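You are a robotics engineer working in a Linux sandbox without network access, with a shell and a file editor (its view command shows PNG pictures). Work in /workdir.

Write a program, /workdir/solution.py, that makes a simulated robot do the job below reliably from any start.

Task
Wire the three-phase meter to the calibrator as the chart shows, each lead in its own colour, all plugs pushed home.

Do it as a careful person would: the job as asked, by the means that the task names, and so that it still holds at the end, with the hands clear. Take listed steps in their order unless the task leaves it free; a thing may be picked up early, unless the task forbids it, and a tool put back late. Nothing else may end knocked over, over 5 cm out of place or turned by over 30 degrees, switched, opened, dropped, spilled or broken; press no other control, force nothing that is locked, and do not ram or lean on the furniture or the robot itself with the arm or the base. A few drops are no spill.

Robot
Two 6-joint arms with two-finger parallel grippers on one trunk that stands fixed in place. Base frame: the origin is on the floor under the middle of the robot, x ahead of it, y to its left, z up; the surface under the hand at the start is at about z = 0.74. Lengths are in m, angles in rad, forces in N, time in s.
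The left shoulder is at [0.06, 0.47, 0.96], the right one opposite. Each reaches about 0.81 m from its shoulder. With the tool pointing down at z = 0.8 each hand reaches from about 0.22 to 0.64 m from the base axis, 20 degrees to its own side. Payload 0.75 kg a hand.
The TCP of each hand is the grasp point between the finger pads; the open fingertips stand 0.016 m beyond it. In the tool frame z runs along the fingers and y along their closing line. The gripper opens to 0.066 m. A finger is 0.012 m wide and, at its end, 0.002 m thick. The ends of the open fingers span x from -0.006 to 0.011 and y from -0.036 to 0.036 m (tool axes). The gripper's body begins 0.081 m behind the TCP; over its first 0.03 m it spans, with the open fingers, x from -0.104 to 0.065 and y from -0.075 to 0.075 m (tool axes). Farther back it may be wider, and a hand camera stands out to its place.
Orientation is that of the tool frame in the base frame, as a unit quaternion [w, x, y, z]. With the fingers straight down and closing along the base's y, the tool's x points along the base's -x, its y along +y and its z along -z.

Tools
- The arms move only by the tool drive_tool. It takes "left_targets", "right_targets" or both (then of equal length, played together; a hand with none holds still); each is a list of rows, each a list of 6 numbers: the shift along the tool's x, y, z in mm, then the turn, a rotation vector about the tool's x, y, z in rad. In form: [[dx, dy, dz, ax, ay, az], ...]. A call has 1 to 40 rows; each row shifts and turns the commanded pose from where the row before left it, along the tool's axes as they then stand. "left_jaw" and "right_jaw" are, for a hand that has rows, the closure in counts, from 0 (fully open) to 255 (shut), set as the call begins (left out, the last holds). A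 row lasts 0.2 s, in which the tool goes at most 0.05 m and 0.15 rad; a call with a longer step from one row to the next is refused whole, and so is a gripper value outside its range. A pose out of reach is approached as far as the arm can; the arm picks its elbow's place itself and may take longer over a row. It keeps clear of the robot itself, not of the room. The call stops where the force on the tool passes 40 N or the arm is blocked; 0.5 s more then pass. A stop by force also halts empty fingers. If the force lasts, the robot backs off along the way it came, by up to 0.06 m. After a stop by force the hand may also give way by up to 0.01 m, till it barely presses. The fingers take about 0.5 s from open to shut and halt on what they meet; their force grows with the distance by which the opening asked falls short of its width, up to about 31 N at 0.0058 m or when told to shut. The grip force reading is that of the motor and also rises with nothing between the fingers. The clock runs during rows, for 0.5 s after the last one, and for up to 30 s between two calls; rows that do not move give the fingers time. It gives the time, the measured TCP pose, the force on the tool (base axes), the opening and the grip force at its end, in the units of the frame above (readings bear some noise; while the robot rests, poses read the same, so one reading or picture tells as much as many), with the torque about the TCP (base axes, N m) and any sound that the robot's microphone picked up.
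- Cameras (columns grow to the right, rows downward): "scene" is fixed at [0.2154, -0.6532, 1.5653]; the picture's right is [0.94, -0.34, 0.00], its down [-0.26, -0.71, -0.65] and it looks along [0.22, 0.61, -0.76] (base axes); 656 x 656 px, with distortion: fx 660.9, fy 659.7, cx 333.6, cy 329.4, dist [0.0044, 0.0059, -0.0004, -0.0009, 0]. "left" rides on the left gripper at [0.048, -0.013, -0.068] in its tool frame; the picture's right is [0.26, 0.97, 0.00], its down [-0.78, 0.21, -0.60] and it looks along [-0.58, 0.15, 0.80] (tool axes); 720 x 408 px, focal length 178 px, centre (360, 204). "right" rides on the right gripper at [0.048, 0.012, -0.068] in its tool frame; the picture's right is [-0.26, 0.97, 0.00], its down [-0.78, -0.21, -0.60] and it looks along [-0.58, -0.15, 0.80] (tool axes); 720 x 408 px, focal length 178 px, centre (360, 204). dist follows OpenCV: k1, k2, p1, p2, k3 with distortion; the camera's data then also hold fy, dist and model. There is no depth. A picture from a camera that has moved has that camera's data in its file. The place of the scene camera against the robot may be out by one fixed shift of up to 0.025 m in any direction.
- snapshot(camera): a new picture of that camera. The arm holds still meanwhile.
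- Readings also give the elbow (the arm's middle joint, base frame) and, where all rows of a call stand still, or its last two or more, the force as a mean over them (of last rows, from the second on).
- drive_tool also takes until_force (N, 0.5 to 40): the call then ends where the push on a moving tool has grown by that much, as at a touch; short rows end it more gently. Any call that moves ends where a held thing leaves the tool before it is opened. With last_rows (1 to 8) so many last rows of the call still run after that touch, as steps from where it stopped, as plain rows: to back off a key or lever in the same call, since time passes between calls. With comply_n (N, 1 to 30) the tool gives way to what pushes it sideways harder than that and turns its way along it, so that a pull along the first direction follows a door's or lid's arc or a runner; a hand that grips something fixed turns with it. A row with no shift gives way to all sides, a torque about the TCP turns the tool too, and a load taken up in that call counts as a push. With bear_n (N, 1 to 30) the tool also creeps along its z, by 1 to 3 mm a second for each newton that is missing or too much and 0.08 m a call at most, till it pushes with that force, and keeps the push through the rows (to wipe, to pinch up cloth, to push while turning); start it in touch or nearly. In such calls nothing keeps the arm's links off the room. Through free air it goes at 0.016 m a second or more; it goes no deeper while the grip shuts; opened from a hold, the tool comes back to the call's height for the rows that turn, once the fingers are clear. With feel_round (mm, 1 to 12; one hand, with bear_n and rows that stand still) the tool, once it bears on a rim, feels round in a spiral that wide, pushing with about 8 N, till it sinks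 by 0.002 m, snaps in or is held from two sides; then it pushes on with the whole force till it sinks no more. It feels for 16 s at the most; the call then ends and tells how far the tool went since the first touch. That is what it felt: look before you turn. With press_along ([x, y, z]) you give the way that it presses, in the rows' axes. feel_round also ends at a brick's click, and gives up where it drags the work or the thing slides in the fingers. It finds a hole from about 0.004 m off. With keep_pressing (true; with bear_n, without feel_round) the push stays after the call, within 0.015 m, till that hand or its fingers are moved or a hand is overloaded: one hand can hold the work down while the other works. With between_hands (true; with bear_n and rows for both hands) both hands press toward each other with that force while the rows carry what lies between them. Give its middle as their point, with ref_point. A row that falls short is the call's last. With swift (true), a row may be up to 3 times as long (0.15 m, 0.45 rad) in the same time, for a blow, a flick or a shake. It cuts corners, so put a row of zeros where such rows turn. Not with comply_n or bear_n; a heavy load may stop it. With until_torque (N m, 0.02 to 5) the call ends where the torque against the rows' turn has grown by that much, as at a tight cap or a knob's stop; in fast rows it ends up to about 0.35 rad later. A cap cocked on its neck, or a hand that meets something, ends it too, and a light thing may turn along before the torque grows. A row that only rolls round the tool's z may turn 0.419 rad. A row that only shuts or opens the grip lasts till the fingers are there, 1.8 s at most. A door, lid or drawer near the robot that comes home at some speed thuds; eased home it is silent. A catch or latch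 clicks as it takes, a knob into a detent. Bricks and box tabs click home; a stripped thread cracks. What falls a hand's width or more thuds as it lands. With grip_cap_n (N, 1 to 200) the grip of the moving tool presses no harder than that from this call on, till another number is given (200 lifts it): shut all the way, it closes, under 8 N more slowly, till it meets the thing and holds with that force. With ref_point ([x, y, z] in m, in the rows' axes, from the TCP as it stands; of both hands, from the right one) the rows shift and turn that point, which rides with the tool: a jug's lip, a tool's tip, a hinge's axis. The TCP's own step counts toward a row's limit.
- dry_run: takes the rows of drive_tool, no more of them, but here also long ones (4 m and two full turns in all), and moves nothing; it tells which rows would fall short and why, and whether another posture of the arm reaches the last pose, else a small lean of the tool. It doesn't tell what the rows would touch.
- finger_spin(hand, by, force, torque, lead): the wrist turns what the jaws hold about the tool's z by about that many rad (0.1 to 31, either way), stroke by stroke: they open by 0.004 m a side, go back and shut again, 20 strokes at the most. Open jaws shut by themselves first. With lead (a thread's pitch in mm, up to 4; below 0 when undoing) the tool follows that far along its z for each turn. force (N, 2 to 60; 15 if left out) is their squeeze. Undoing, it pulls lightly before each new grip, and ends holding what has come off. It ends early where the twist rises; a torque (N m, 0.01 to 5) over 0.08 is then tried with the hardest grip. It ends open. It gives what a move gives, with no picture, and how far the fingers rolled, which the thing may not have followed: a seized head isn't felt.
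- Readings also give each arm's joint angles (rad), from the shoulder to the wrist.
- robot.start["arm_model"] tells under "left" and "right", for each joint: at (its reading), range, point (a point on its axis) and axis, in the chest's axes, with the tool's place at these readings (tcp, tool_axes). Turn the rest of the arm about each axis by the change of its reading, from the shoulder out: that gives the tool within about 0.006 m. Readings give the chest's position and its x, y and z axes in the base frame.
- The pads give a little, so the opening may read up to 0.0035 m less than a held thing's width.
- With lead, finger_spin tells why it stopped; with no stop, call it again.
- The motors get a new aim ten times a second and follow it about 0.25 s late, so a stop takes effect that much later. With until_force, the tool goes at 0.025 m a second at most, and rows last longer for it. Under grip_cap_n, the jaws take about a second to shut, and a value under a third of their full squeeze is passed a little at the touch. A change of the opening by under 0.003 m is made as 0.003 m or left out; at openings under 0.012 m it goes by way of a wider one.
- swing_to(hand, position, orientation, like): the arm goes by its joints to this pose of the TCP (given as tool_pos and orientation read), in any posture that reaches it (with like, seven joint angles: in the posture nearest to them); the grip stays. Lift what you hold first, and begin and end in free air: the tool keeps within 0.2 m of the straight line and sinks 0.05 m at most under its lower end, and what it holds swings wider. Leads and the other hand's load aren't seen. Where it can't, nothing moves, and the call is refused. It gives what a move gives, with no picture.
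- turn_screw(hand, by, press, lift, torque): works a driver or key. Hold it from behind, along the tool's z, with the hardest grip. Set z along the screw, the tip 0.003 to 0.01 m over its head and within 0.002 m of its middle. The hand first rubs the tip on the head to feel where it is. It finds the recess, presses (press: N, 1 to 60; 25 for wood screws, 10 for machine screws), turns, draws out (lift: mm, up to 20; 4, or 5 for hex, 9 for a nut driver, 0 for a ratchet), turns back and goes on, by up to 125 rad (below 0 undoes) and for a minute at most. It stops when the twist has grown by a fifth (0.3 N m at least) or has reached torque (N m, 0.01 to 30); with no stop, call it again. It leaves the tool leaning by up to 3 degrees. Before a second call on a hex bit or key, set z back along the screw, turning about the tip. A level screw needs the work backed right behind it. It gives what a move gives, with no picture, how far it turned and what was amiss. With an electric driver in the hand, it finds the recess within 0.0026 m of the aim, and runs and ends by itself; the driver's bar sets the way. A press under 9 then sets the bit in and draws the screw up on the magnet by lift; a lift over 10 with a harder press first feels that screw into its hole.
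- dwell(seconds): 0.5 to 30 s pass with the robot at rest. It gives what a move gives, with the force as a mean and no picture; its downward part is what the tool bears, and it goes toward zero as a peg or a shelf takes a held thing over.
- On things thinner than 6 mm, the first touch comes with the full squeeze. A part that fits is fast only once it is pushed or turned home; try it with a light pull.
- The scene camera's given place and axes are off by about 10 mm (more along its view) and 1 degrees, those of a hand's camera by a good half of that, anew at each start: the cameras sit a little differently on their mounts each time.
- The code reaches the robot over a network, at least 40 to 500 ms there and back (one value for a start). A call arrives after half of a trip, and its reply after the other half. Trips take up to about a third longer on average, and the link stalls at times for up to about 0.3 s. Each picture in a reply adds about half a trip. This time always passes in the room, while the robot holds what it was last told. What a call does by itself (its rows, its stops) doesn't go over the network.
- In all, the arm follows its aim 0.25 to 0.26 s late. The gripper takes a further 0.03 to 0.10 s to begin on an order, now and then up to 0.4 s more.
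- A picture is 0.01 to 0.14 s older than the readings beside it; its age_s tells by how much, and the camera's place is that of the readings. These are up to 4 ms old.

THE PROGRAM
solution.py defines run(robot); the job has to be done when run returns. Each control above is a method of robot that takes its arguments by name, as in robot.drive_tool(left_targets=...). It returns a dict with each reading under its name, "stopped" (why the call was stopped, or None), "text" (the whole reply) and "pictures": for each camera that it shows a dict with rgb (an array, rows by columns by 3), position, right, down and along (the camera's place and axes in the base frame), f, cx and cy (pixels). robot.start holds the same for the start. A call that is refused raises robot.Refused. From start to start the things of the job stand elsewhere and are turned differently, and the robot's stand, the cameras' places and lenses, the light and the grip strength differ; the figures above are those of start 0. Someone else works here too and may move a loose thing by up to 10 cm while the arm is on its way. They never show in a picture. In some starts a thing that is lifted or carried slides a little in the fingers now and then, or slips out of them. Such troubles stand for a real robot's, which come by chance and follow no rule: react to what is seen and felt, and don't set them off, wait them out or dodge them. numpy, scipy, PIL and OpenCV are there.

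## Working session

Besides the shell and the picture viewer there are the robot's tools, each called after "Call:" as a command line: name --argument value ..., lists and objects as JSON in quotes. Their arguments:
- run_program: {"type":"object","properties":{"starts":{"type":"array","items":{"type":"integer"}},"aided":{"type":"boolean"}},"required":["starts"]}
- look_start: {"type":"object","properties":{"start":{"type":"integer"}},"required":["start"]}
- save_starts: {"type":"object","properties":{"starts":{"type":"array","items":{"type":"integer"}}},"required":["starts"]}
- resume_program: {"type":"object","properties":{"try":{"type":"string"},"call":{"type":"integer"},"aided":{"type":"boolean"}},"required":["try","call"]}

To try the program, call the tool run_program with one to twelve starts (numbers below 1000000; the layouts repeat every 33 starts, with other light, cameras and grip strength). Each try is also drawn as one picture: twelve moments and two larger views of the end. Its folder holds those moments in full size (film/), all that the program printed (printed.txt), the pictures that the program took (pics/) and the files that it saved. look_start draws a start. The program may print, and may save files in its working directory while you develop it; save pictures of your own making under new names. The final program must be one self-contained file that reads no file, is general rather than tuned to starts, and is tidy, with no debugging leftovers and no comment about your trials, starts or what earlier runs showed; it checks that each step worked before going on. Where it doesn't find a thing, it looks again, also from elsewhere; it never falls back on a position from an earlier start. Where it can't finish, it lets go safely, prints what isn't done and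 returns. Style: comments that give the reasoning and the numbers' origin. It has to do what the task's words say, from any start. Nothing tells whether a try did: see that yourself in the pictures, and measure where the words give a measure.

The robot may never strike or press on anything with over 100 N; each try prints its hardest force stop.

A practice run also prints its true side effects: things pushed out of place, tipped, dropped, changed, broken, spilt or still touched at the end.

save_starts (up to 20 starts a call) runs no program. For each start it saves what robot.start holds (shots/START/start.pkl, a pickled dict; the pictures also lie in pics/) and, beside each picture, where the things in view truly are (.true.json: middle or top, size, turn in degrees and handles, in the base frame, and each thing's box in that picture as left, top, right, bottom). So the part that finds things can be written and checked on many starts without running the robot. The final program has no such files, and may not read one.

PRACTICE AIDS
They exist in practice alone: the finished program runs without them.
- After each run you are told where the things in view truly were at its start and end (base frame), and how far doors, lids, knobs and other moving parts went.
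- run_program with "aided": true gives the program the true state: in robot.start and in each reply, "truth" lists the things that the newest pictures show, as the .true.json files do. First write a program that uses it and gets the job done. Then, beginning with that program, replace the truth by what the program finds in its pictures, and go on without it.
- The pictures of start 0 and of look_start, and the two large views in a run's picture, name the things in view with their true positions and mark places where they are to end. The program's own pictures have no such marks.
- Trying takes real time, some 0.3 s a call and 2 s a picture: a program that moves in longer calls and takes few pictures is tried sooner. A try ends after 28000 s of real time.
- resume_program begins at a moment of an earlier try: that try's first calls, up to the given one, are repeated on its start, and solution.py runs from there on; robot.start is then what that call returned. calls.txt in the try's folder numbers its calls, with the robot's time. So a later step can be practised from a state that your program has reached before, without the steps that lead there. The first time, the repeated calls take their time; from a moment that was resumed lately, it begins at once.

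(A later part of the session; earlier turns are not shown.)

```bash
cd /workdir && cat src/80_job*
```

```text
# -------------------------------------------------------------------- the job

PUSH = 26.0         # N: push fits take up to 24; the fingers hold about 30 along the plug
SLACK = 0.31        # how far apart the plugs of a 0.4 m lead can be before one drags the other


class Job:
    def __init__(self, robot):
        self.arms = [Arm(robot, name) for name in HANDS]
        self.bench = Bench()
        self.wiring = {}                                # colour: socket on each unit
        self.seated = set()                             # (colour, unit)
        self.loose = {colour: [] for colour in COLOURS}     # plugs where they were last seen
        self.working = None

    # ------------------------------------------------------------ getting about

    def park(self, arm):
        """Up and out to its own side, clear of the table and of the other arm."""
        now = arm.pose()
        arm.move(lifted(now, max(TABLE + 0.19 - now[2, 3], 0)), hand_at((0.33, 0.33 * arm.side, 1.02), 10))

    def use(self, arm):
        """One arm works at a time."""
        if self.working not in (arm, None):
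            self.park(self.working)
        self.working = arm

    def travel(self, arm, hand, gap=None):
        """Takes an empty hand over everything on the table (0.09 m high at most) to a pose."""
        self.use(arm)
        now, level = arm.pose(), self.bench.mat + 0.13
        arm.move(lifted(now, max(level - now[2, 3], 0)), lifted(hand, max(level - hand[2, 3], 0)), hand, gap=gap)

    def carry(self, arm, hand):
        """Takes a plug to a pose in front of the units, low, so that its lead stays on the mat,
        yet over the plugs in their sockets."""
        middle = self.bench.middle

        def in_front(pose):
            x, _, z = apply(inverse(middle), pose[:3, 3])
            return frame(middle[:3, :3] @ [min(-0.10 - x, 0), 0, max(0.08 - z, 0)]) @ pose

        now = arm.pose()
        arm.move(lifted(now, in_front(now)[2, 3] - now[2, 3]), in_front(now), in_front(hand), hand, stride=18 * MM)

    def obstacles(self, but=None):
        middle = self.bench.middle
        plugs = [self.home(*end) for end in self.seated] + sum(self.loose.values(), [])
        return ([(self.bench.unit(unit), CASES[unit], 8 * MM) for unit in self.bench.places]
                + [(middle, wall, 6 * MM) for wall in WALLS]
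                + [(plug, PLUG_BOX, 3 * MM) for plug in plugs if but is None or apart(plug, but) > 12 * MM])

    def home(self, colour, unit):
        """The pose of a plug that is pushed home."""
        return self.bench.socket(unit, self.wiring[colour][unit]) @ frame((-FRONT - 2.5 * MM, 0, 0))

    # ------------------------------------------------------------------ looking

    def calibrate(self, arm):
        """Finds the camera's place on the hand, the units, and the errors of the arm's readings."""
        bench, side = self.bench, arm.side
        self.use(arm)
        for attempt, place in enumerate([(0.40, 0.12, 0.88), (0.38, 0.04, 0.88), (0.40, 0.2, 0.88)]):
            arm.move(hand_at(np.multiply(place, (1, side, 1))), gap=40 * MM)
            shots = [arm.look()]
            arm.set_fingers(27 * MM)
            try:
                bench.fingers[arm] = find_fingers(arm, shots + [arm.look()])
                break
            except Trouble:
                if attempt == 2:
                    raise
        seen = False
        for x, y, z, yaw in ((0.41, 0.02, 0.87, 0), (0.39, 0.04, 0.9, -25), (0.39, 0.1, 0.9, 25),
                             (0.36, 0.0, 0.92, 0), (0.42, 0.2, 0.88, 0)):
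            arm.move(hand_at((x, side * y, z), 50, side * yaw), gap=OPEN)
            if bench.discover(arm.look()):
                seen = True
                bench.adjust()
            if seen and len(bench.places) == 2:
                break
        else:
            raise Trouble(f"the {arm.name} camera doesn't find both rows of sockets")
        # Views that turn every joint a good deal: distance from the panels, y, height, tilt, yaw, roll.
        views = [(0.10, 0.10, 0.18, 45, -30, 0), (0.10, 0.0, 0.11, 30, 30, 0), (0.08, 0.05, 0.09, 25, 0, -25),
                 (0.08, 0.12, 0.09, 25, 0, 20), (0.055, 0.08, 0.09, 5, 0, 0), (0.065, 0.16, 0.08, 35, -40, 0),
                 (0.12, 0.03, 0.07, 30, -50, 0), (0.065, 0.04, 0.08, 25, 0, 0), (0.09, 0.22, 0.08, 25, -20, 0)]
        shots = []
        for back, y, z, tilt, yaw, roll in views:
            hand = hand_at((bench.middle[0, 3] - back, side * y, bench.mat + z), tilt, side * yaw, side * roll)
            if arm.ease(hand) > 0.02:
                arm.move(hand)
                shots.append(arm.look())
                bench.measure(shots[-1], 12 * MM if len(shots) < 5 else 6 * MM)
                bench.adjust()
        for shot in shots:
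            shot.locate()
            bench.measure(shot, 3 * MM)
        misfit = np.concatenate([r for shot, r in bench.adjust().items() if shot.arm is arm])
        note("calibrated", arm.name, len(misfit) // 2, np.percentile(np.abs(misfit), [50, 90]), arm.errors * 1000)
        if (np.abs(misfit) < 0.7).sum() < 40:
            raise Trouble(f"the {arm.name} camera's views of the sockets don't agree")

    def learn_wiring(self):
        """Reads the chart till two views agree."""
        bench, readings = self.bench, []
        for arm in self.arms[::-1] if self.working is self.arms[1] else self.arms:
            for back, y, z, tilt in ((0.025, 0.02, 0.25, 60), (0.05, 0.0, 0.28, 62), (0.04, 0.07, 0.26, 55)):
                self.travel(arm, hand_at((bench.middle[0, 3] - back, arm.side * y, bench.mat + z), tilt), OPEN)
                wiring = read_chart(arm.look(), bench)
                note("chart", wiring)
                if wiring and wiring in readings:
                    self.wiring = wiring
                    return
                readings.append(wiring)
        raise Trouble("the chart can't be read")

    def overlook(self, point, arm=None):
        """A picture of the mat round a point, from as near as a hand gets to being over it."""
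        if arm is None:
            arm = self.working if abs(point[1]) < 0.06 else self.arms[int(point[1] < 0)]
        for short in np.arange(0, 0.3, 0.02):
            hand = hand_at((point[0] - 0.02 - short / 2, point[1] + np.sign(arm.side * 0.3 - point[1]) * short / 2,
                            self.bench.mat + 0.135), 0)
            if arm.ease(hand) > 0.04:
                break
        self.travel(arm, hand, OPEN)
        return arm.look()

    def spot_plugs(self, shot, colour):
        """Updates the loose plugs of a colour from a picture; returns those that it shows."""
        eye = shot.camera[:3, 3]
        plugs = [plug for plug in Sight(shot, self.bench, colour).lying()
                 if not any(crosses(faces(apply(self.home(*end), 1.5 * PLUG_BOX)), eye, plug[:3, 3])
                            for end in self.seated)]
        return plugs

    def find(self, colour, count):
        """So many loose plugs of a colour: sought where they were last seen, then all over."""
        middle = self.bench.middle
        points = [plug[:3, 3] for plug in self.loose[colour]]
        sweep = [apply(middle, (x, y, 0)) for x in (-0.13, 0.03) for y in np.arange(-0.33, 0.34, 0.11)
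                 if x < 0 or abs(y) > 0.25]
        sweep.sort(key=lambda point: min((np.linalg.norm(point - last) for last in points), default=point[1]))
        found = []
        for point in points + sweep:
            if any(np.linalg.norm(plug[:3, 3] - point) < 15 * MM for plug in found):
                continue
            for plug in self.spot_plugs(self.overlook(point), colour):
                if all(apart(plug, other) > 12 * MM for other in found):
                    found.append(plug)
            if len(found) >= count:
                self.loose[colour] = sorted(found[:count], key=lambda plug: -plug[1, 3])
                note("found", colour, *self.loose[colour])
                return self.loose[colour]
        raise Trouble(f"a {colour} plug isn't to be found")

    def list_leads(self):
        """The colours in the order to work in: side by side, the lead nearest the units first,
        so that none is drawn across another that still waits."""
        middle = self.bench.middle
        for side in (1, -1):
            for y in (0.29, 0.35):
                shot = self.overlook(apply(middle, (0.02, side * y, 0)))
                for colour in COLOURS:
                    self.loose[colour] += [plug for plug in self.spot_plugs(shot, colour)
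                                           if all(apart(plug, other) > 12 * MM for other in self.loose[colour])]

        def turn_of_lead(colour):
            y = np.mean([apply(inverse(middle), plug[:3, 3])[1] for plug in self.loose[colour]] or [-1])
            return y < 0, abs(y)

        return sorted(COLOURS, key=turn_of_lead)

    # ------------------------------------------------------------------ handling

    def pick(self, arm, colour, plug, hand, target):
        """Takes a plug up from the mat; returns its pose in the hand."""
        bench = self.bench
        self.travel(arm, backed(hand, 45 * MM), 30 * MM)
        arm.move(backed(hand, 30 * MM), stride=5 * MM)
        seen = Sight(arm.look(), bench, colour).lying(near=plug)
        if not seen:
            raise Trouble(f"the {colour} plug isn't where it was seen")
        note("close", colour, seen[0], inverse(plug) @ seen[0])
        plug = seen[0]
        cost, closer = best_grasp(arm, plug, target, self.obstacles(but=plug), bench.mat)
        if cost == np.inf:
            raise Trouble(f"there is no room to take the {colour} plug")
        if np.linalg.norm(turn_of(closer[:3, :3].T @ hand[:3, :3])) > 0.08 or apart(closer, hand) > 5 * MM:
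            arm.move(backed(closer, 30 * MM), stride=8 * MM)
        # Short steps in one direction, since each tells where the joints come to rest.
        for height in (22, 14, 7):
            arm.move(backed(closer, height * MM), gap=GAP, stride=5 * MM)
        arm.move(closer, stride=4 * MM, learn=False)
        miss = apply(inverse(closer), arm.pose()[:3, 3])
        note("down", miss * 1000, arm.force, "tilt/roll", np.degrees(np.arcsin(closer[2, :2])), cost)
        if miss[2] < -4 * MM:
            arm.move(backed(closer, 35 * MM), stride=8 * MM, learn=False)
            raise Trouble(f"the fingers met something beside the {colour} plug")
        arm.set_fingers(0)
        grip = grip_of(arm.pose(), plug)
        width = arm.gap
        note("shut", width, grip)
        if not THICK - 3.5 * MM < width < THICK + 1 * MM:
            arm.set_fingers(GAP)
            arm.move(backed(closer, 35 * MM), stride=8 * MM, learn=False)
            raise Trouble(f"the fingers shut to {width / MM:.1f} mm on the {colour} plug")
        self.loose[colour] = [other for other in self.loose[colour] if apart(other, plug) > 12 * MM]
        arm.move(backed(closer, 35 * MM), stride=8 * MM, learn=False)
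        return grip

    def check_grip(self, arm, colour, grip):
        """The held plug's pose in the hand as the camera shows it: it may have slid or fallen."""
        if arm.gap < 3 * MM:
            raise Trouble(f"the {colour} plug has slipped out of the fingers")
        shot = arm.look()
        sight, expected = Sight(shot, self.bench, colour), shot.hand @ grip
        plug, agree = sight.fit(expected, [2 * MM, 0.3 * MM, 1 * MM, 0.02, 0.05, 0.01])
        note("in hand", colour, inverse(expected) @ plug, agree, arm.gap)
        if agree < 0.75:
            poses = [nudge(expected, [0, 0, 0, 0, pitch, 0]) for pitch in np.radians(range(-40, 41, 4))]
            start = sight.search(poses, box(range(-16, 17), [0], range(-8, 9)))
            other = sight.fit(start, [2 * MM, 0.3 * MM, 2 * MM, 0.02, 0.08, 0.01])
            note("in hand 2", colour, inverse(expected) @ other[0], other[1])
            plug, agree = max((plug, agree), other, key=lambda pair: pair[1])
        if agree < 0.5:
            raise Trouble(f"the {colour} plug isn't seen between the fingers")
        return inverse(shot.hand) @ plug

    def insert(self, arm, colour, unit, grip):
        home = self.home(colour, unit)
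        way = home[:3, 0]

        def short(distance, height=0.0):
            return frame(height * UP - distance * way) @ hand

        hand = best_hold(arm, grip, home, self.obstacles())[1]
        self.carry(arm, short(75 * MM, 25 * MM))
        grip = self.check_grip(arm, colour, grip)
        cost, hand = best_hold(arm, grip, home, self.obstacles())
        if cost == np.inf:
            raise Trouble(f"the {colour} plug sits too badly in the fingers to be put in")
        # The pin is 15 mm long: glide up to 4 mm from the panel, then half of it in, gently.
        arm.move(short(45 * MM, 8 * MM), stride=8 * MM)
        for distance in (36, 30, 25, 20):
            arm.move(short(distance * MM), stride=5 * MM)
            note("glide", inverse(home) @ arm.pose() @ grip, arm.force)
        arm.press(short(6 * MM), 3 * way, 5)
        left = (hand - arm.pose())[:3, 3] @ way
        note("enter", inverse(home) @ arm.pose() @ grip, arm.force, "tilt/roll", np.degrees(np.arcsin(hand[2, :2])), cost)
        if left > 11 * MM:
            arm.move(short(35 * MM), stride=5 * MM, learn=False)
            raise Trouble(f"the {colour} plug's pin missed its socket")
        force = 0.8 * PUSH * way
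        for rows in (8, 3, 3, 3):
            arm.press(hand, force, rows)
            note("push", inverse(home) @ arm.pose() @ grip, arm.force, force)
            if -arm.force @ way > PUSH - 2:
                break
            force = force + 0.8 * (PUSH * way + arm.force)
        arm.relax()
        note("relaxed", inverse(home) @ arm.pose() @ grip, arm.force)
        arm.set_fingers(GAP - 2 * MM)
        arm.move(backed(arm.pose(), 30 * MM), stride=6 * MM, learn=False)
        arm.move(frame(-20 * MM * way) @ backed(hand, 35 * MM), gap=45 * MM, stride=8 * MM)
        sight = Sight(arm.look(), self.bench, colour)
        start = sight.search([home], box(np.arange(-18, 3, 0.5), [0], [0]))
        plug, agree = sight.fit(start, [2 * MM, 0.3 * MM, 0.3 * MM, 0.2, 0.03, 0.03])
        note("seated", colour, unit, inverse(home) @ plug, agree)
        self.seated.add((colour, unit))

    def lay(self, arm, colour, grip, spot):
        hand = best_hold(arm, grip, spot, self.obstacles())[1]
        self.carry(arm, lifted(hand, 40 * MM))
        grip = self.check_grip(arm, colour, grip)
        hand = best_hold(arm, grip, spot, self.obstacles())[1]
        hand = lifted(hand, max(MM - clearance(hand, self.bench.middle, FLOOR), 0))
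        arm.move(lifted(hand, 12 * MM), stride=8 * MM)
        arm.move(hand, stride=4 * MM, learn=False)
        note("laid", colour, arm.pose() @ grip, arm.force)
        arm.set_fingers(GAP)
        arm.move(backed(hand, 35 * MM), stride=8 * MM, learn=False)
        self.loose[colour].append(spot)

    # ------------------------------------------------------------------ deciding

    def who_takes(self, plug, target):
        """(awkwardness, hand, arm) of the best way to take a plug to target in one go."""
        obstacles = self.obstacles(but=plug)
        return min((best_grasp(arm, plug, target, obstacles, self.bench.mat) + (arm,) for arm in self.arms),
                   key=lambda way: way[0])

    def choose_spot(self, arm, colour, plug, home, other):
        """Where on the mat to lay a plug for the arm that reaches its socket."""
        middle = self.bench.middle
        shot = self.overlook((middle[0, 3] - 0.15, 0.0, 0), arm)
        clutter = Sight(shot, self.bench, colour).clutter()
        onward = np.sign(home[1, 3] - plug[1, 3])
        print_of_hand = box(range(-26, 31, 2), range(-20, 21, 2), [0])
        weight = np.exp(-0.5 * (print_of_hand[:, :2] ** 2).sum(1) / (16 * MM) ** 2)
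        spots = []
        for x, y, yaw in itertools.product(np.arange(-0.2, -0.095, 0.01), np.arange(-0.14, 0.141, 0.01), range(-60, 61, 15)):
            spot = frame((middle[0, 3] + x, y, self.bench.mat + THICK / 2), turn(np.radians(yaw) * UP))
            cells = (apply(inverse(middle) @ spot, print_of_hand)[:, 1::-1] - [MAT[1][0], MAT[0][0]]) / MM
            covered = sample(clutter, cells) @ weight / weight.sum()
            drag = max(apart(spot, other) - SLACK, 0)
            spots.append((250 * covered + 150 * drag + 0.15 * abs(yaw - 35 * onward), covered, spot))
        best = (np.inf, None)
        obstacles = self.obstacles(but=plug)
        hand = best_grasp(arm, plug, None, obstacles, self.bench.mat)[1]
        for cost, covered, spot in sorted(spots, key=lambda entry: entry[0]):
            if cost > best[0] - 8:
                break
            # Let go, the plug turns a little with its lead: leave room for that.
            taker = self.arms[1 - self.arms.index(arm)] if arm.ease(hand_at(home[:3, 3], 25, 0, 10 * -arm.side)) < 0.04 else arm
            turned = [hand_on(nudge(spot, [0, 0, 0, 0, 0, a]), 22, -6 * taker.side, self.bench.mat) for a in (-0.45, 0.45)]
            ease = min(taker.ease(h) for h in turned)
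            if ease > 0.04:
                cost += 600 * max(0.065 - ease, 0) + best_hold(arm, grip_of(hand, plug), spot, obstacles)[0]
                if cost < best[0]:
                    best = (cost, spot, covered)
        if best[1] is None:
            raise Trouble(f"there is no place to lay the {colour} plug")
        note("spot", best[1], best[0], best[2], clutter=clutter)
        return best[1]

    def step(self, colour):
        """Moves one plug of a lead: into its socket if it can, else within reach of the other arm."""
        units = sorted((unit for unit in (CALIBRATOR, METER) if (colour, unit) not in self.seated),
                       key=lambda unit: -self.bench.unit(unit)[1, 3])
        # The left plug goes to the left unit, so that the lead isn't crossed over itself.
        plugs = dict(zip(units, self.find(colour, len(units))))
        options = []
        for unit, plug in plugs.items():
            home, other = self.home(colour, unit), plugs.get(1 - unit, self.home(colour, 1 - unit))
            crossing = len(units) == 2 and (home[1, 3] - other[1, 3]) * (1 if unit == units[0] else -1) < -0.06
            aside = len(units) == 2 and apply(inverse(self.bench.middle), other[:3, 3])[0] > -0.06
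            dragging = aside and apart(home, other) > SLACK
            cost, hand, arm = self.who_takes(plug, home)
            rank = 0 if cost < np.inf and not (crossing or dragging) else 1 if cost == np.inf else 2
            options.append(((rank, crossing, apart(home, other)), unit, plug, home, other, hand, arm))
        (rank, _, _), unit, plug, home, other, hand, arm = min(options, key=lambda option: option[0])
        note("step", colour, unit, [option[0] for option in options], arm.name)
        if rank != 1:
            self.insert(arm, colour, unit, self.pick(arm, colour, plug, hand, home))
            return
        cost, hand, arm = self.who_takes(plug, None)
        if cost == np.inf:
            raise Trouble(f"no hand can take the {colour} plug where it lies")
        spot = self.choose_spot(arm, colour, plug, home, other)
        hand = best_grasp(arm, plug, spot, self.obstacles(but=plug), self.bench.mat)[1]
        self.lay(arm, colour, self.pick(arm, colour, plug, hand, spot), spot)

    def prepare(self):
        self.park(self.arms[0])
        for arm in self.arms[::-1]:
            self.calibrate(arm)
        self.learn_wiring()
        self.order = self.list_leads()
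        note("order", self.order, [len(v) for v in self.loose.values()])

    def wire(self, colour):
        for _ in range(6):
            if {(colour, CALIBRATOR), (colour, METER)} <= self.seated:
                return
            checkpoint(self)
            try:
                self.step(colour)
            except Trouble as trouble:
                print(trouble)
                note("TROUBLE", trouble)
                return
```

```bash
cd /workdir && cat src/40_rings* src/50_chart* src/60_plugs* src/70_plan*
```

```text
# ---------------------------------------------------------------- the sockets
# A unit's frame: origin amid its socket row, x into the unit, y to the left, z up.
# Sizes as measured on the units.

PITCH, RING, HOLE = 32 * MM, 8.8 * MM, 2.3 * MM
SOCKETS = np.array([[0, (2.5 - k) * PITCH, 0] for k in range(6)])
SOCKET_HEIGHT = 36 * MM         # over the mat
TABLE = 0.74                    # roughly, as the robot's description gives it
CALIBRATOR, METER = 0, 1
CASES = [box((0, 110), (-102, 102), (-36, top)) for top in (54, 35)]


def find_rows(shot):
    """Rows of six socket rings in a picture: (whether the panel is light, their pixels)."""
    # Seen by a level camera that looks along x, rings on an upright panel are circles.
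    focal = 200.0
    y, z = np.meshgrid(np.arange(420, -420, -1) / focal, np.arange(20, -230, -1) / focal)
    uv = shot.pixels(shot.camera[:3, 3] + np.stack([np.ones_like(y), y, z], -1))
    level = sample(shot.rgb, uv)
    radii = 5 * 1.12 ** np.arange(9)
    scores = roundness(level, shot.inside(uv), [((r, 0.65), (r * HOLE / RING, 0.35)) for r in radii])
    score, size = np.max(scores, 0), radii[np.argmax(scores, 0)]
    rows, cols = np.nonzero((score > 0.25) & (score == cv2.dilate(score, np.ones((11, 11)))))
    spots, sizes = np.c_[cols, rows].astype(float), size[rows, cols]
    found = []
    for a, b in itertools.permutations(range(len(spots)), 2):
        step = spots[b] - spots[a]
        if abs(step[1]) > 0.25 * step[0] or not 0.7 < step[0] / sizes[a] * RING / PITCH < 1.4:
            continue
        row = [a, b]
        while len(row) < 6:
            step = spots[row[-1]] - spots[row[-2]]
            miss = np.linalg.norm((spots - spots[row[-1]] - step) * [1, 1.5], axis=1)
            if miss.min() > 0.14 * step[0]:
                break
            row.append(int(np.argmin(miss)))
        if len(row) == 6:
            between = sample(level, (spots[row[1:]] + spots[row[:-1]]) / 2).mean()
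            ring = sample(level, spots[row] + sizes[row, None] * [0, 0.65]).mean()
            found.append((score[rows[row], cols[row]].mean(), between > ring, uv[rows[row], cols[row]]))
    return [(bool(light), uv) for _, light, uv in sorted(found, key=lambda row: -row[0])]


def measure_ring(shot, socket, reach):
    """The pixel of a socket's middle, sought within reach of its frame, and how clear it is.

    The panel is redrawn as seen from the front. Round the true middle the colours fall into
    concentric zones, so the share of their variance that such zones explain peaks there."""
    cell = 0.5 * MM
    half, span = 23, int(reach / cell) + 1
    y, z = np.meshgrid(*[np.arange(half + span, -half - span - 1, -1) * cell] * 2)
    points = apply(socket, np.stack([0 * y, y, z], -1))
    seen = shot.visible(points, 0.7 * MM).astype(np.float32)
    if seen.sum() < 300:
        return None, 0.0
    patch = sample(shot.rgb, shot.pixels(points))
    patch = (patch - patch[seen > 0].mean(0)) * seen[..., None]
    r = np.hypot(*np.mgrid[-half:half + 1, -half:half + 1]) * cell
    bounds = [-MM, HOLE - 0.5 * MM, HOLE + 0.3 * MM, 3.6 * MM, RING - 1.3 * MM, RING - 0.4 * MM,
              RING + 0.4 * MM, RING + 1.2 * MM, RING + 2.4 * MM]
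    discs = [np.clip((b - r) / cell + 0.5, 0, 1).astype(np.float32) for b in bounds]

    def sums(image, kernel):
        return cv2.filter2D(image, -1, kernel)[half:-half, half:-half]

    count, explained = sums(seen, discs[-1]) + 1e-3, 0
    for inner, outer in zip(discs, discs[1:]):
        explained = explained + (sums(patch, outer - inner) ** 2).sum(2) / (sums(seen, outer - inner) + 1)
    mean = (sums(patch, discs[-1]) ** 2).sum(2) / count
    share = (explained - mean) / (sums((patch ** 2).sum(2), discs[-1]) - mean + 30 * count)
    share *= count > 0.6 * discs[-1].sum()
    best = peak(share)
    if best is None or count[tuple(best.round().astype(int))] < 0.66 * discs[-1].sum():
        return None, 0.0
    dz, dy = (span - best) * cell
    return shot.pixels(apply(socket, [0, dy, dz])), float(share.max())


class Bench:
    """Where the two units stand. Their socket rings also serve to calibrate the arms: the
    readings are up to 25 mm off, but by the same joint and camera errors all through the job."""

    def __init__(self):
        self.places = {}        # unit: x, y, z, heading
        self.rings = {}         # shot: units, socket numbers and pixels of the rings in it
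        self.fingers = {}       # arm: what find_fingers gave

    def unit(self, unit, place=None):
        place = self.places[unit] if place is None else place
        return frame(place[:3], turn([0, 0, place[3]]))

    def socket(self, unit, number):
        return self.unit(unit) @ frame(SOCKETS[number])

    @property
    def mat(self):
        return np.mean([place[2] for place in self.places.values()]) - SOCKET_HEIGHT

    @property
    def middle(self):
        """A frame on the mat, between the two panels."""
        place = np.mean(list(self.places.values()), 0) - [0, 0, SOCKET_HEIGHT, 0]
        return self.unit(None, place)

    def cases(self):
        return [apply(self.unit(unit), CASES[unit]) for unit in self.places]

    def in_sight(self, shot, points, margin):
        seen = shot.visible(points, margin)
        for case in self.cases():
            seen &= ~crosses(faces(case) - [0, 0, 0, margin], shot.camera[:3, 3], points)
        return seen

    def discover(self, shot):
        """Takes note of the socket rows in a picture; tells whether there were any."""
        found = {}
        for light, uv in find_rows(shot):
            ahead = shot.camera[:3, 3] + 0.2 * shot.rays(uv.mean(0))

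            def misfit(d):
                return (shot.pixels(apply(self.unit(None, np.r_[ahead, 0] + d), SOCKETS)) - uv).ravel()

            d = solve(misfit, [0.2, 0.2, 0.2, 0.3], doubt=30)
            # The chart's dots form rows too, but higher up and about twice as far apart.
            place = np.r_[ahead, 0] + d
            if abs(place[2] - TABLE - SOCKET_HEIGHT) < 45 * MM and np.abs(misfit(d)).max() < 5:
                unit = CALIBRATOR if light else METER
                found.setdefault(unit, uv)
                self.places.setdefault(unit, place)
        if found:
            self.rings[shot] = (np.repeat(list(found), 6), np.tile(range(6), len(found)),
                                np.vstack(list(found.values())))
        return bool(found)

    def measure(self, shot, reach):
        """Takes note of the rings within reach of where the picture should show them."""
        found = []
        for unit, number in itertools.product(self.places, range(6)):
            socket = self.socket(unit, number)
            eye = apply(inverse(socket), shot.camera[:3, 3])
            # A ring that is far off or seen at a glancing angle is under three pixels wide.
            if -eye[0] / (eye @ eye) * shot.f * RING > 3 and shot.visible(socket[None, :3, 3])[0]:
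                uv, clear = measure_ring(shot, socket, reach)
                if clear > 0.55:
                    found.append((unit, number, uv))
        self.rings.pop(shot, None)
        if found:
            self.rings[shot] = tuple(np.array(column) for column in zip(*found))

    def adjust(self):
        """Fits the arms' errors and the units' places to all rings and fingertips seen."""
        arms, units = list(self.fingers), list(self.places)
        size = len(Arm.SPREAD)

        def unpack(x):
            errors = dict(zip(arms, x[:size * len(arms)].reshape(-1, size)))
            return errors, {u: self.places[u] + d for u, d in zip(units, x[size * len(arms):].reshape(-1, 4))}

        def ring_misfits(errors, places):
            points = np.zeros((2, 6, 3))
            for unit in units:
                points[unit] = apply(self.unit(unit, places[unit]), SOCKETS)
            mounts = {arm: arm.mount(errors[arm]) for arm in arms}
            return [(shot.pixels(points[unit, number], shot.arm.pose(shot.joints, errors[shot.arm])
                                 @ mounts[shot.arm]) - uv).ravel()
                    for shot, (unit, number, uv) in self.rings.items()]

        def misfit(x):
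            errors, places = unpack(x)
            # Rings are good to 0.3 px; the fingers' edge points share the errors of their model.
            return np.concatenate([r / 0.3 for r in ring_misfits(errors, places)]
                                  + [self.fingers[arm](arm.mount(errors[arm])) / 1.0 for arm in arms])

        x = np.r_[np.ravel([arm.errors for arm in arms]), np.zeros(4 * len(units))]
        spread = np.r_[np.tile(Arm.SPREAD, len(arms)), np.tile([0.1, 0.1, 0.1, 0.3], len(units))]
        errors, self.places = unpack(solve(misfit, spread, x, rounds=12))
        for arm in arms:
            arm.errors = errors[arm]
        for shot in self.rings:
            shot.locate()
        return dict(zip(self.rings, ring_misfits(errors, self.places)))


# ------------------------------------------------------- colours and the chart

HUES = ("red", "yellow", "green", "blue")
COLOURS = HUES + ("white", "black")


def paint(rgb, grey, colour):
    """How much of a lead's colour a pixel has: about 0 for the grey given, 1 for the lead.

    Hues go by saturation (0.4 to 0.6 on the leads), which shade leaves alone. White and black
    go by brightness: they are about twice and half as bright as the mat."""
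    r, g, b = np.moveaxis((rgb + 8) / (grey + 8), -1, 0).astype(np.float32)
    high, low = np.maximum(np.maximum(r, g), b), np.minimum(np.minimum(r, g), b)
    if colour == "white":
        return np.clip(np.log(low) / 0.6, -1, 1.2)
    if colour == "black":
        return np.clip(-np.log(high) / 0.6, -0.5, 2)
    lead, usual = {"red": (r - g - np.abs(g - b) / 2, 0.6), "yellow": (np.minimum(r, g) - b, 0.6),
                   "green": (g - np.maximum(r, b), 0.45), "blue": (b - np.maximum(r, g), 0.4)}[colour]
    return np.clip(lead / (high + 0.1) / usual, 0, 1.3)


def name_colour(rgb, paper):
    hue = max(HUES, key=lambda colour: paint(rgb, paper, colour))
    if paint(rgb, paper, hue) > 0.4:
        return hue
    return "black" if paint(rgb, paper, "black") > 1 else "white"


def read_chart(shot, bench):
    """For each colour, its socket on the calibrator and on the meter; None if that isn't clear.

    The chart draws each lead as a line in its colour, from a dot in the upper row (the
    calibrator's sockets) to one in the lower row (the meter's). It leans back by 30 degrees
    behind the units, with dots of 9 mm radius 64 mm apart; the search leaves room round that."""
    board = bench.middle @ frame((0.125, 0, 0), turn([0, np.radians(30), 0]))
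    y, z = np.meshgrid(np.arange(300, -300, -1) * MM, np.arange(300, 30, -1) * MM)
    points = apply(board, np.stack([0 * y, y, z], -1))
    image, seen = sample(shot.rgb, shot.pixels(points)), bench.in_sight(shot, points, 0.0)
    dots = roundness(image, seen, [((radius, 1),) for radius in (7.5, 8.5, 9.5)]).max(0)
    near = np.clip(cv2.dilate(dots, np.ones((5, 5))), 0, 0.6)
    pitches = np.arange(52, 76, 0.5)
    scores = np.array([sum(np.roll(near, -round(k * pitch), 1) for k in range(6)) for pitch in pitches])
    rows = []
    for _ in range(2):
        p, i, j = np.unravel_index(np.argmax(scores), scores.shape)
        columns = (j + np.arange(6) * pitches[p]).round().astype(int)
        if scores[p, i, j] < 6 * 0.4 or columns[-1] >= image.shape[1] or not seen[i, columns].all():
            return None
        paper = np.median(image[i, columns[0]:columns[-1]], 0)
        spots = cv2.blur(image, (5, 5))[i, columns]
        rows.append((i, [name_colour(spot, paper) for spot in spots]))
        scores[:, max(i - 40, 0):i + 40] = 0
    (_, upper), (_, lower) = sorted(rows)
    if not set(upper) == set(lower) == set(COLOURS):
        return None
    return {colour: (upper.index(colour), lower.index(colour)) for colour in upper}


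# ------------------------------------------------------------------ the plugs
# A plug's frame: origin amid its body, x toward the pin. Sizes as measured on the plugs.

THICK, FRONT, TIP, TAIL = 13 * MM, 14.5 * MM, 30 * MM, -27 * MM


def prism(x0, x1, half, radius):
    """A length of square section with rounded corners (round if radius is half); mm."""
    section = [(np.sign(c) * (half - radius) + radius * c, np.sign(s) * (half - radius) + radius * s)
               for a in np.radians(np.arange(11.25, 360, 22.5)) for c, s in [(np.cos(a), np.sin(a))]]
    return MM * np.array([(x, y, z) for x in (x0, x1) for y, z in section])


# The body, the three steps of the boot and the first bit of cable; the bare pin has no colour.
PLUG = [prism(-14.4, 14.4, 6.35, 3), prism(-19.1, -14.4, 4, 4), prism(-23.5, -19.1, 3.6, 3.6),
        prism(-26.8, -23.5, 3, 3), prism(-35, -26.8, 1.9, 1.9)]
# By how many pixels a plug's colour bleeds over its edge.
BLEED = {"red": 0.5, "yellow": 1.0, "green": 0.5, "blue": 0.7, "white": 0.4, "black": -0.1}
# How far the table's top reaches, from the middle between the panels: x, then y.
MAT = ((-0.255, 0.18), (-0.42, 0.42))


class Sight:
    """One picture, searched for the plugs of one colour."""

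    def __init__(self, shot, bench, colour):
        self.shot, self.bench, self.colour = shot, bench, colour
        eye = shot.camera[:3, 3]
        rays = shot.rays(np.mgrid[4:shot.rgb.shape[1]:8, 4:shot.rgb.shape[0]:8].reshape(2, -1).T)
        ground = eye + rays * (eye[2] - bench.mat) / np.maximum(-rays[:, 2:], 1e-3)
        x, y, _ = apply(inverse(bench.middle), ground).T
        on_mat = (x > -0.22) & (x < 0.07) & (np.abs(y) < 0.4) & bench.in_sight(shot, ground, 2 * MM)
        if on_mat.sum() < 20:
            raise Trouble("the picture shows no mat")
        self.grey = np.median(sample(shot.rgb, shot.pixels(ground[on_mat])), 0)
        self.paint = paint(shot.rgb, self.grey, colour)

    def outline(self, pose, spacing):
        """The visible outline of a plug: points in its own frame, normals in the picture, and
        the share of the whole outline that they make up."""
        shot = self.shot
        points, normal, _ = shot.outline([apply(pose, solid) for solid in PLUG], spacing)
        local = apply(inverse(pose), points)
        real = local[:, 0] > -34 * MM       # the cable goes on
        keep = real & shot.visible(points, 0.5 * MM)
        if self.colour == "black":          # no contrast against a finger
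            keep &= shot.visible(shot.camera[:3, 3] + 0.3 * shot.rays(shot.pixels(points) + 3 * normal))
        return local[keep], normal[keep], keep.sum() / max(real.sum(), 1)

    def scale(self, pose):
        """Pixels to a millimetre at a plug."""
        return self.shot.f * MM / max(apply(inverse(self.shot.camera), pose[:3, 3])[2], 0.03)

    def search(self, poses, shifts):
        """Of these poses, each with all these shifts, the one with most contrast at its outline."""
        scale = self.scale(poses[0])
        soft = cv2.GaussianBlur(self.paint, (0, 0), max(0.7 * scale, 0.5))
        best = (-np.inf, poses[0])
        for pose in poses:
            local, normal, _ = self.outline(pose, max(2 * scale, 1.5))
            if len(local) > 8:
                uv = self.shot.pixels(apply(pose, local + shifts[:, None]))
                step = max(1.5 * scale, 1.2) * normal
                contrast = (sample(soft, uv - step) - sample(soft, uv + step)).clip(-1, 0.6).mean(1)
                if contrast.max() > best[0]:
                    best = (contrast.max(), pose @ frame(shifts[np.argmax(contrast)]))
        return best[1]

    def fit(self, pose, spread):
        """The pose refined on the outline's edges, and the share of the outline that agrees.

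        spread is how far each of its shifts and turns may plausibly go."""
        scale, d, agree = self.scale(pose), np.zeros(6), 0.0
        for reach in (2.0, 1.2, 0.8):
            now = nudge(pose, d)
            local, normal, share = self.outline(now, 2)
            if share < 0.3 or len(local) < 12:
                return pose, 0.0
            uv = self.shot.pixels(apply(now, local))
            offset, rise = find_edges(-self.paint, uv, normal, max(round(2 * reach * scale) / 2, 1.5))
            clear = rise > 0.15
            edge = uv + (offset[:, None] - BLEED[self.colour]) * normal
            noise = max(0.5 * reach * scale, 0.6)

            def misfit(d):
                return ((self.shot.pixels(apply(nudge(pose, d), local)) - edge) * normal).sum(1)

            d = solve(lambda d: misfit(d)[clear] / noise, spread, d, doubt=1.0)
            agree = np.mean(clear & (np.abs(misfit(d)) < max(0.6 * scale, 0.8)))
        pose = nudge(pose, d)
        core = apply(pose, box(range(-24, 13, 2), (-1.5, 0, 1.5), [0]))
        core = core[self.shot.visible(core, 0.5 * MM)]
        filled = len(core) > 8 and np.percentile(sample(self.paint, self.shot.pixels(core)), 25) > 0.4
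        return pose, agree * filled

    def ground_plan(self, height):
        """The picture redrawn from above at 1 mm a cell, for things at that height over the
        mat: each cell's place, its pixel and whether it is in good view."""
        x, y = np.meshgrid(*(np.arange(a, b, MM) for a, b in MAT), indexing="ij")
        places = apply(self.bench.middle, np.stack([x, y, 0 * x + height], -1))
        some = places[::3, ::3]
        seen = self.bench.in_sight(self.shot, some, MM)
        seen &= np.linalg.norm(some - self.shot.camera[:3, 3], axis=-1) < 0.33     # a cable is 2 px wide
        return places, self.shot.pixels(places), seen.repeat(3, 0).repeat(3, 1)[:len(x), :x.shape[1]]

    def lying(self, near=None):
        """The plugs that lie on the mat, clearest first; with near, only those within 25 mm."""
        places, uv, seen = self.ground_plan(THICK / 2)
        plan = sample(self.paint, uv)
        if near is not None:
            seen &= np.linalg.norm(places - near[:3, 3], axis=-1) < 45 * MM
        # A plug's body is what holds a disc of 9 mm, as no cable does, but none of 35 mm.
        small, large = (cv2.morphologyEx(plan, cv2.MORPH_OPEN, cv2.getStructuringElement(cv2.MORPH_ELLIPSE, (k, k)))
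                        for k in (9, 35))
        blobs = cv2.GaussianBlur((small - large) * seen * (small > 0.4), (0, 0), 5)
        found = []
        for _ in range(10):
            i, j = np.unravel_index(np.argmax(blobs), blobs.shape)
            if blobs[i, j] < 0.15:
                break
            blobs[max(i - 16, 0):i + 17, max(j - 16, 0):j + 17] = 0
            poses = [frame(places[i, j], turn(a * UP)) for a in np.radians(range(0, 360, 10))]
            pose = self.search(poses, box(range(-14, 15, 2), np.arange(-6, 7, 1.5), [0]))
            # It may rest on a cable, a little higher or at a slope.
            pose, agree = self.fit(pose, [3 * MM, 3 * MM, 0.7 * MM, 0.05, 0.04, 0.15])
            if agree > 0.72 and all(apart(pose, other) > 10 * MM for _, other in found):
                found.append((agree, pose))
        self.agree = [a for a, _ in sorted(found, key=lambda plug: -plug[0])]
        return [pose for _, pose in sorted(found, key=lambda plug: -plug[0])
                if near is None or apart(pose, near) < 25 * MM]

    def clutter(self):
        """From above, at 1 mm a cell: 1 where something thin lies or the mat ends, 0.3 where unseen."""
        _, uv, seen = self.ground_plan(2 * MM)
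        plan = cv2.GaussianBlur(sample(self.shot.rgb, uv), (0, 0), 1).astype(np.uint8)
        bare = cv2.medianBlur(plan, 21).astype(np.float32)
        hue = bare / self.grey
        marked = (np.abs(plan / (bare + 1) - 1).max(2) > 0.15) | (hue.max(2) > 1.2 * hue.min(2))
        return np.where(seen, marked, 0.3).astype(np.float32)


# ------------------------------------------------------- choosing how to hold

GAP = 23 * MM       # leaves 4 to 5 mm both to the plug and to neighbours 28 mm away
# Above the fingers: their rail, its motor and the camera, within the bounds given for the gripper.
HOUSING = [box((-35, 35), (-75, 75), (-81, -111)), box((-104, -35), (-35, 35), (-81, -140)),
           box((35, 65), (-30, 30), (-58, -90))]
SKIN = np.unique(np.vstack([np.linspace(a, b, 9) for solid in finger_solids(GAP) + HOUSING
                            for a, b in itertools.combinations(solid, 2)]).round(4), axis=0)
PLUG_BOX = box((TAIL / MM, FRONT / MM), (-6.5, 6.5), (-6.5, 6.5))
# What stands beyond the ends of the table isn't known, so the hands keep off a wall there.
WALLS = [box((-300, 300), (side * 422, side * 700), (0, 90)) for side in (1, -1)]
FLOOR = box((-400, 400), (-700, 700), (-50, 0))


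def clearance(hand, T, corners):
    """The distance from a hand to a box whose corners are given in the frame T."""
    points = apply(inverse(T) @ hand, SKIN)
    out = np.maximum(corners.min(0) - points, points - corners.max(0))
    return (np.linalg.norm(out.clip(0), axis=1) + out.max(1).clip(None, 0)).min()


def awkwardness(arm, hand, obstacles):
    """What speaks against a pose, on a scale where 10 is fair; infinite if it is no good.
    An obstacle is a frame, a box in it and the room that the hand had better leave it."""
    ease = arm.ease(hand)
    if ease < 0.04:
        return np.inf
    cost = 0.3 * abs(np.degrees(np.arcsin(hand[2, 1]))) + 600 * max(0.065 - ease, 0)
    for T, corners, wanted in obstacles:
        if corners is not PLUG_BOX or apart(T, hand) < 0.13:
            room = clearance(hand, T, corners)
            cost += 2 * max(wanted - room, 0) / MM if room > wanted / 4 else np.inf
    return cost


def hand_on(plug, tilt, roll, mat):
    """The hand round a plug on the mat: the fingertips 1.2 mm over the mat at their lowest,
    and 2 mm behind the body's middle, which keeps them off the panel later."""
    axes = hand_at((0, 0, 0), tilt, np.degrees(heading(plug)), roll)[:3, :3]
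    lowest = (np.vstack(finger_solids(GAP, [WEDGE])) @ axes[2]).min()
    floor = max(mat, plug[2, 3] - THICK / 2)
    pad = np.array([2.5 * MM, 0, 0])
    pad[2] = (lowest + THICK / 2 - 1.2 * MM - axes[2, 0] * pad[0]) / axes[2, 2]
    return frame(np.r_[apply(plug, [-2 * MM, 0, 0])[:2], floor + THICK / 2] - axes @ pad, axes)


def grip_of(hand, plug):
    """A plug's pose in the hand once the fingers have centred it and laid it flat between them."""
    local = inverse(hand) @ plug
    along = local[:3, 0] * [1, 0, 1] / np.hypot(local[0, 0], local[2, 0])
    return frame(local[:3, 3] * [1, 0, 1], np.c_[along, [0, 1, 0], np.cross(along, [0, 1, 0])])


def best_hold(arm, grip, target, obstacles):
    """(awkwardness, hand) that bring a held plug to target; it may roll about its own axis."""
    hands = [target @ frame(axes=turn([roll, 0, 0])) @ inverse(grip) for roll in np.radians(range(-24, 25, 6))]
    return min(((awkwardness(arm, hand, obstacles), hand) for hand in hands), key=lambda pair: pair[0])


def best_grasp(arm, plug, target, obstacles, mat):
    """(awkwardness, hand) to take a plug up in such a way that it can be brought to target."""
    best = (np.inf, None)
    for tilt in (22, 30, 14, 4):    # at about 20 degrees the fingers' front is parallel to a panel
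        hands = [hand_on(plug, tilt, roll, mat) for roll in range(-18, 19, 6)]
        cost, hand = min(((awkwardness(arm, hand, obstacles), hand) for hand in hands), key=lambda pair: pair[0])
        cost += 0.4 * abs(tilt - 22)
        if cost < best[0] and target is not None:
            cost += best_hold(arm, grip_of(hand, plug), target, obstacles)[0]
        if cost < best[0]:
            best = (cost, hand)
    return best


def backed(hand, distance):
    """The hand drawn back along its fingers."""
    return hand @ frame((0, 0, -distance))


def lifted(hand, height):
    return frame(height * UP) @ hand
```

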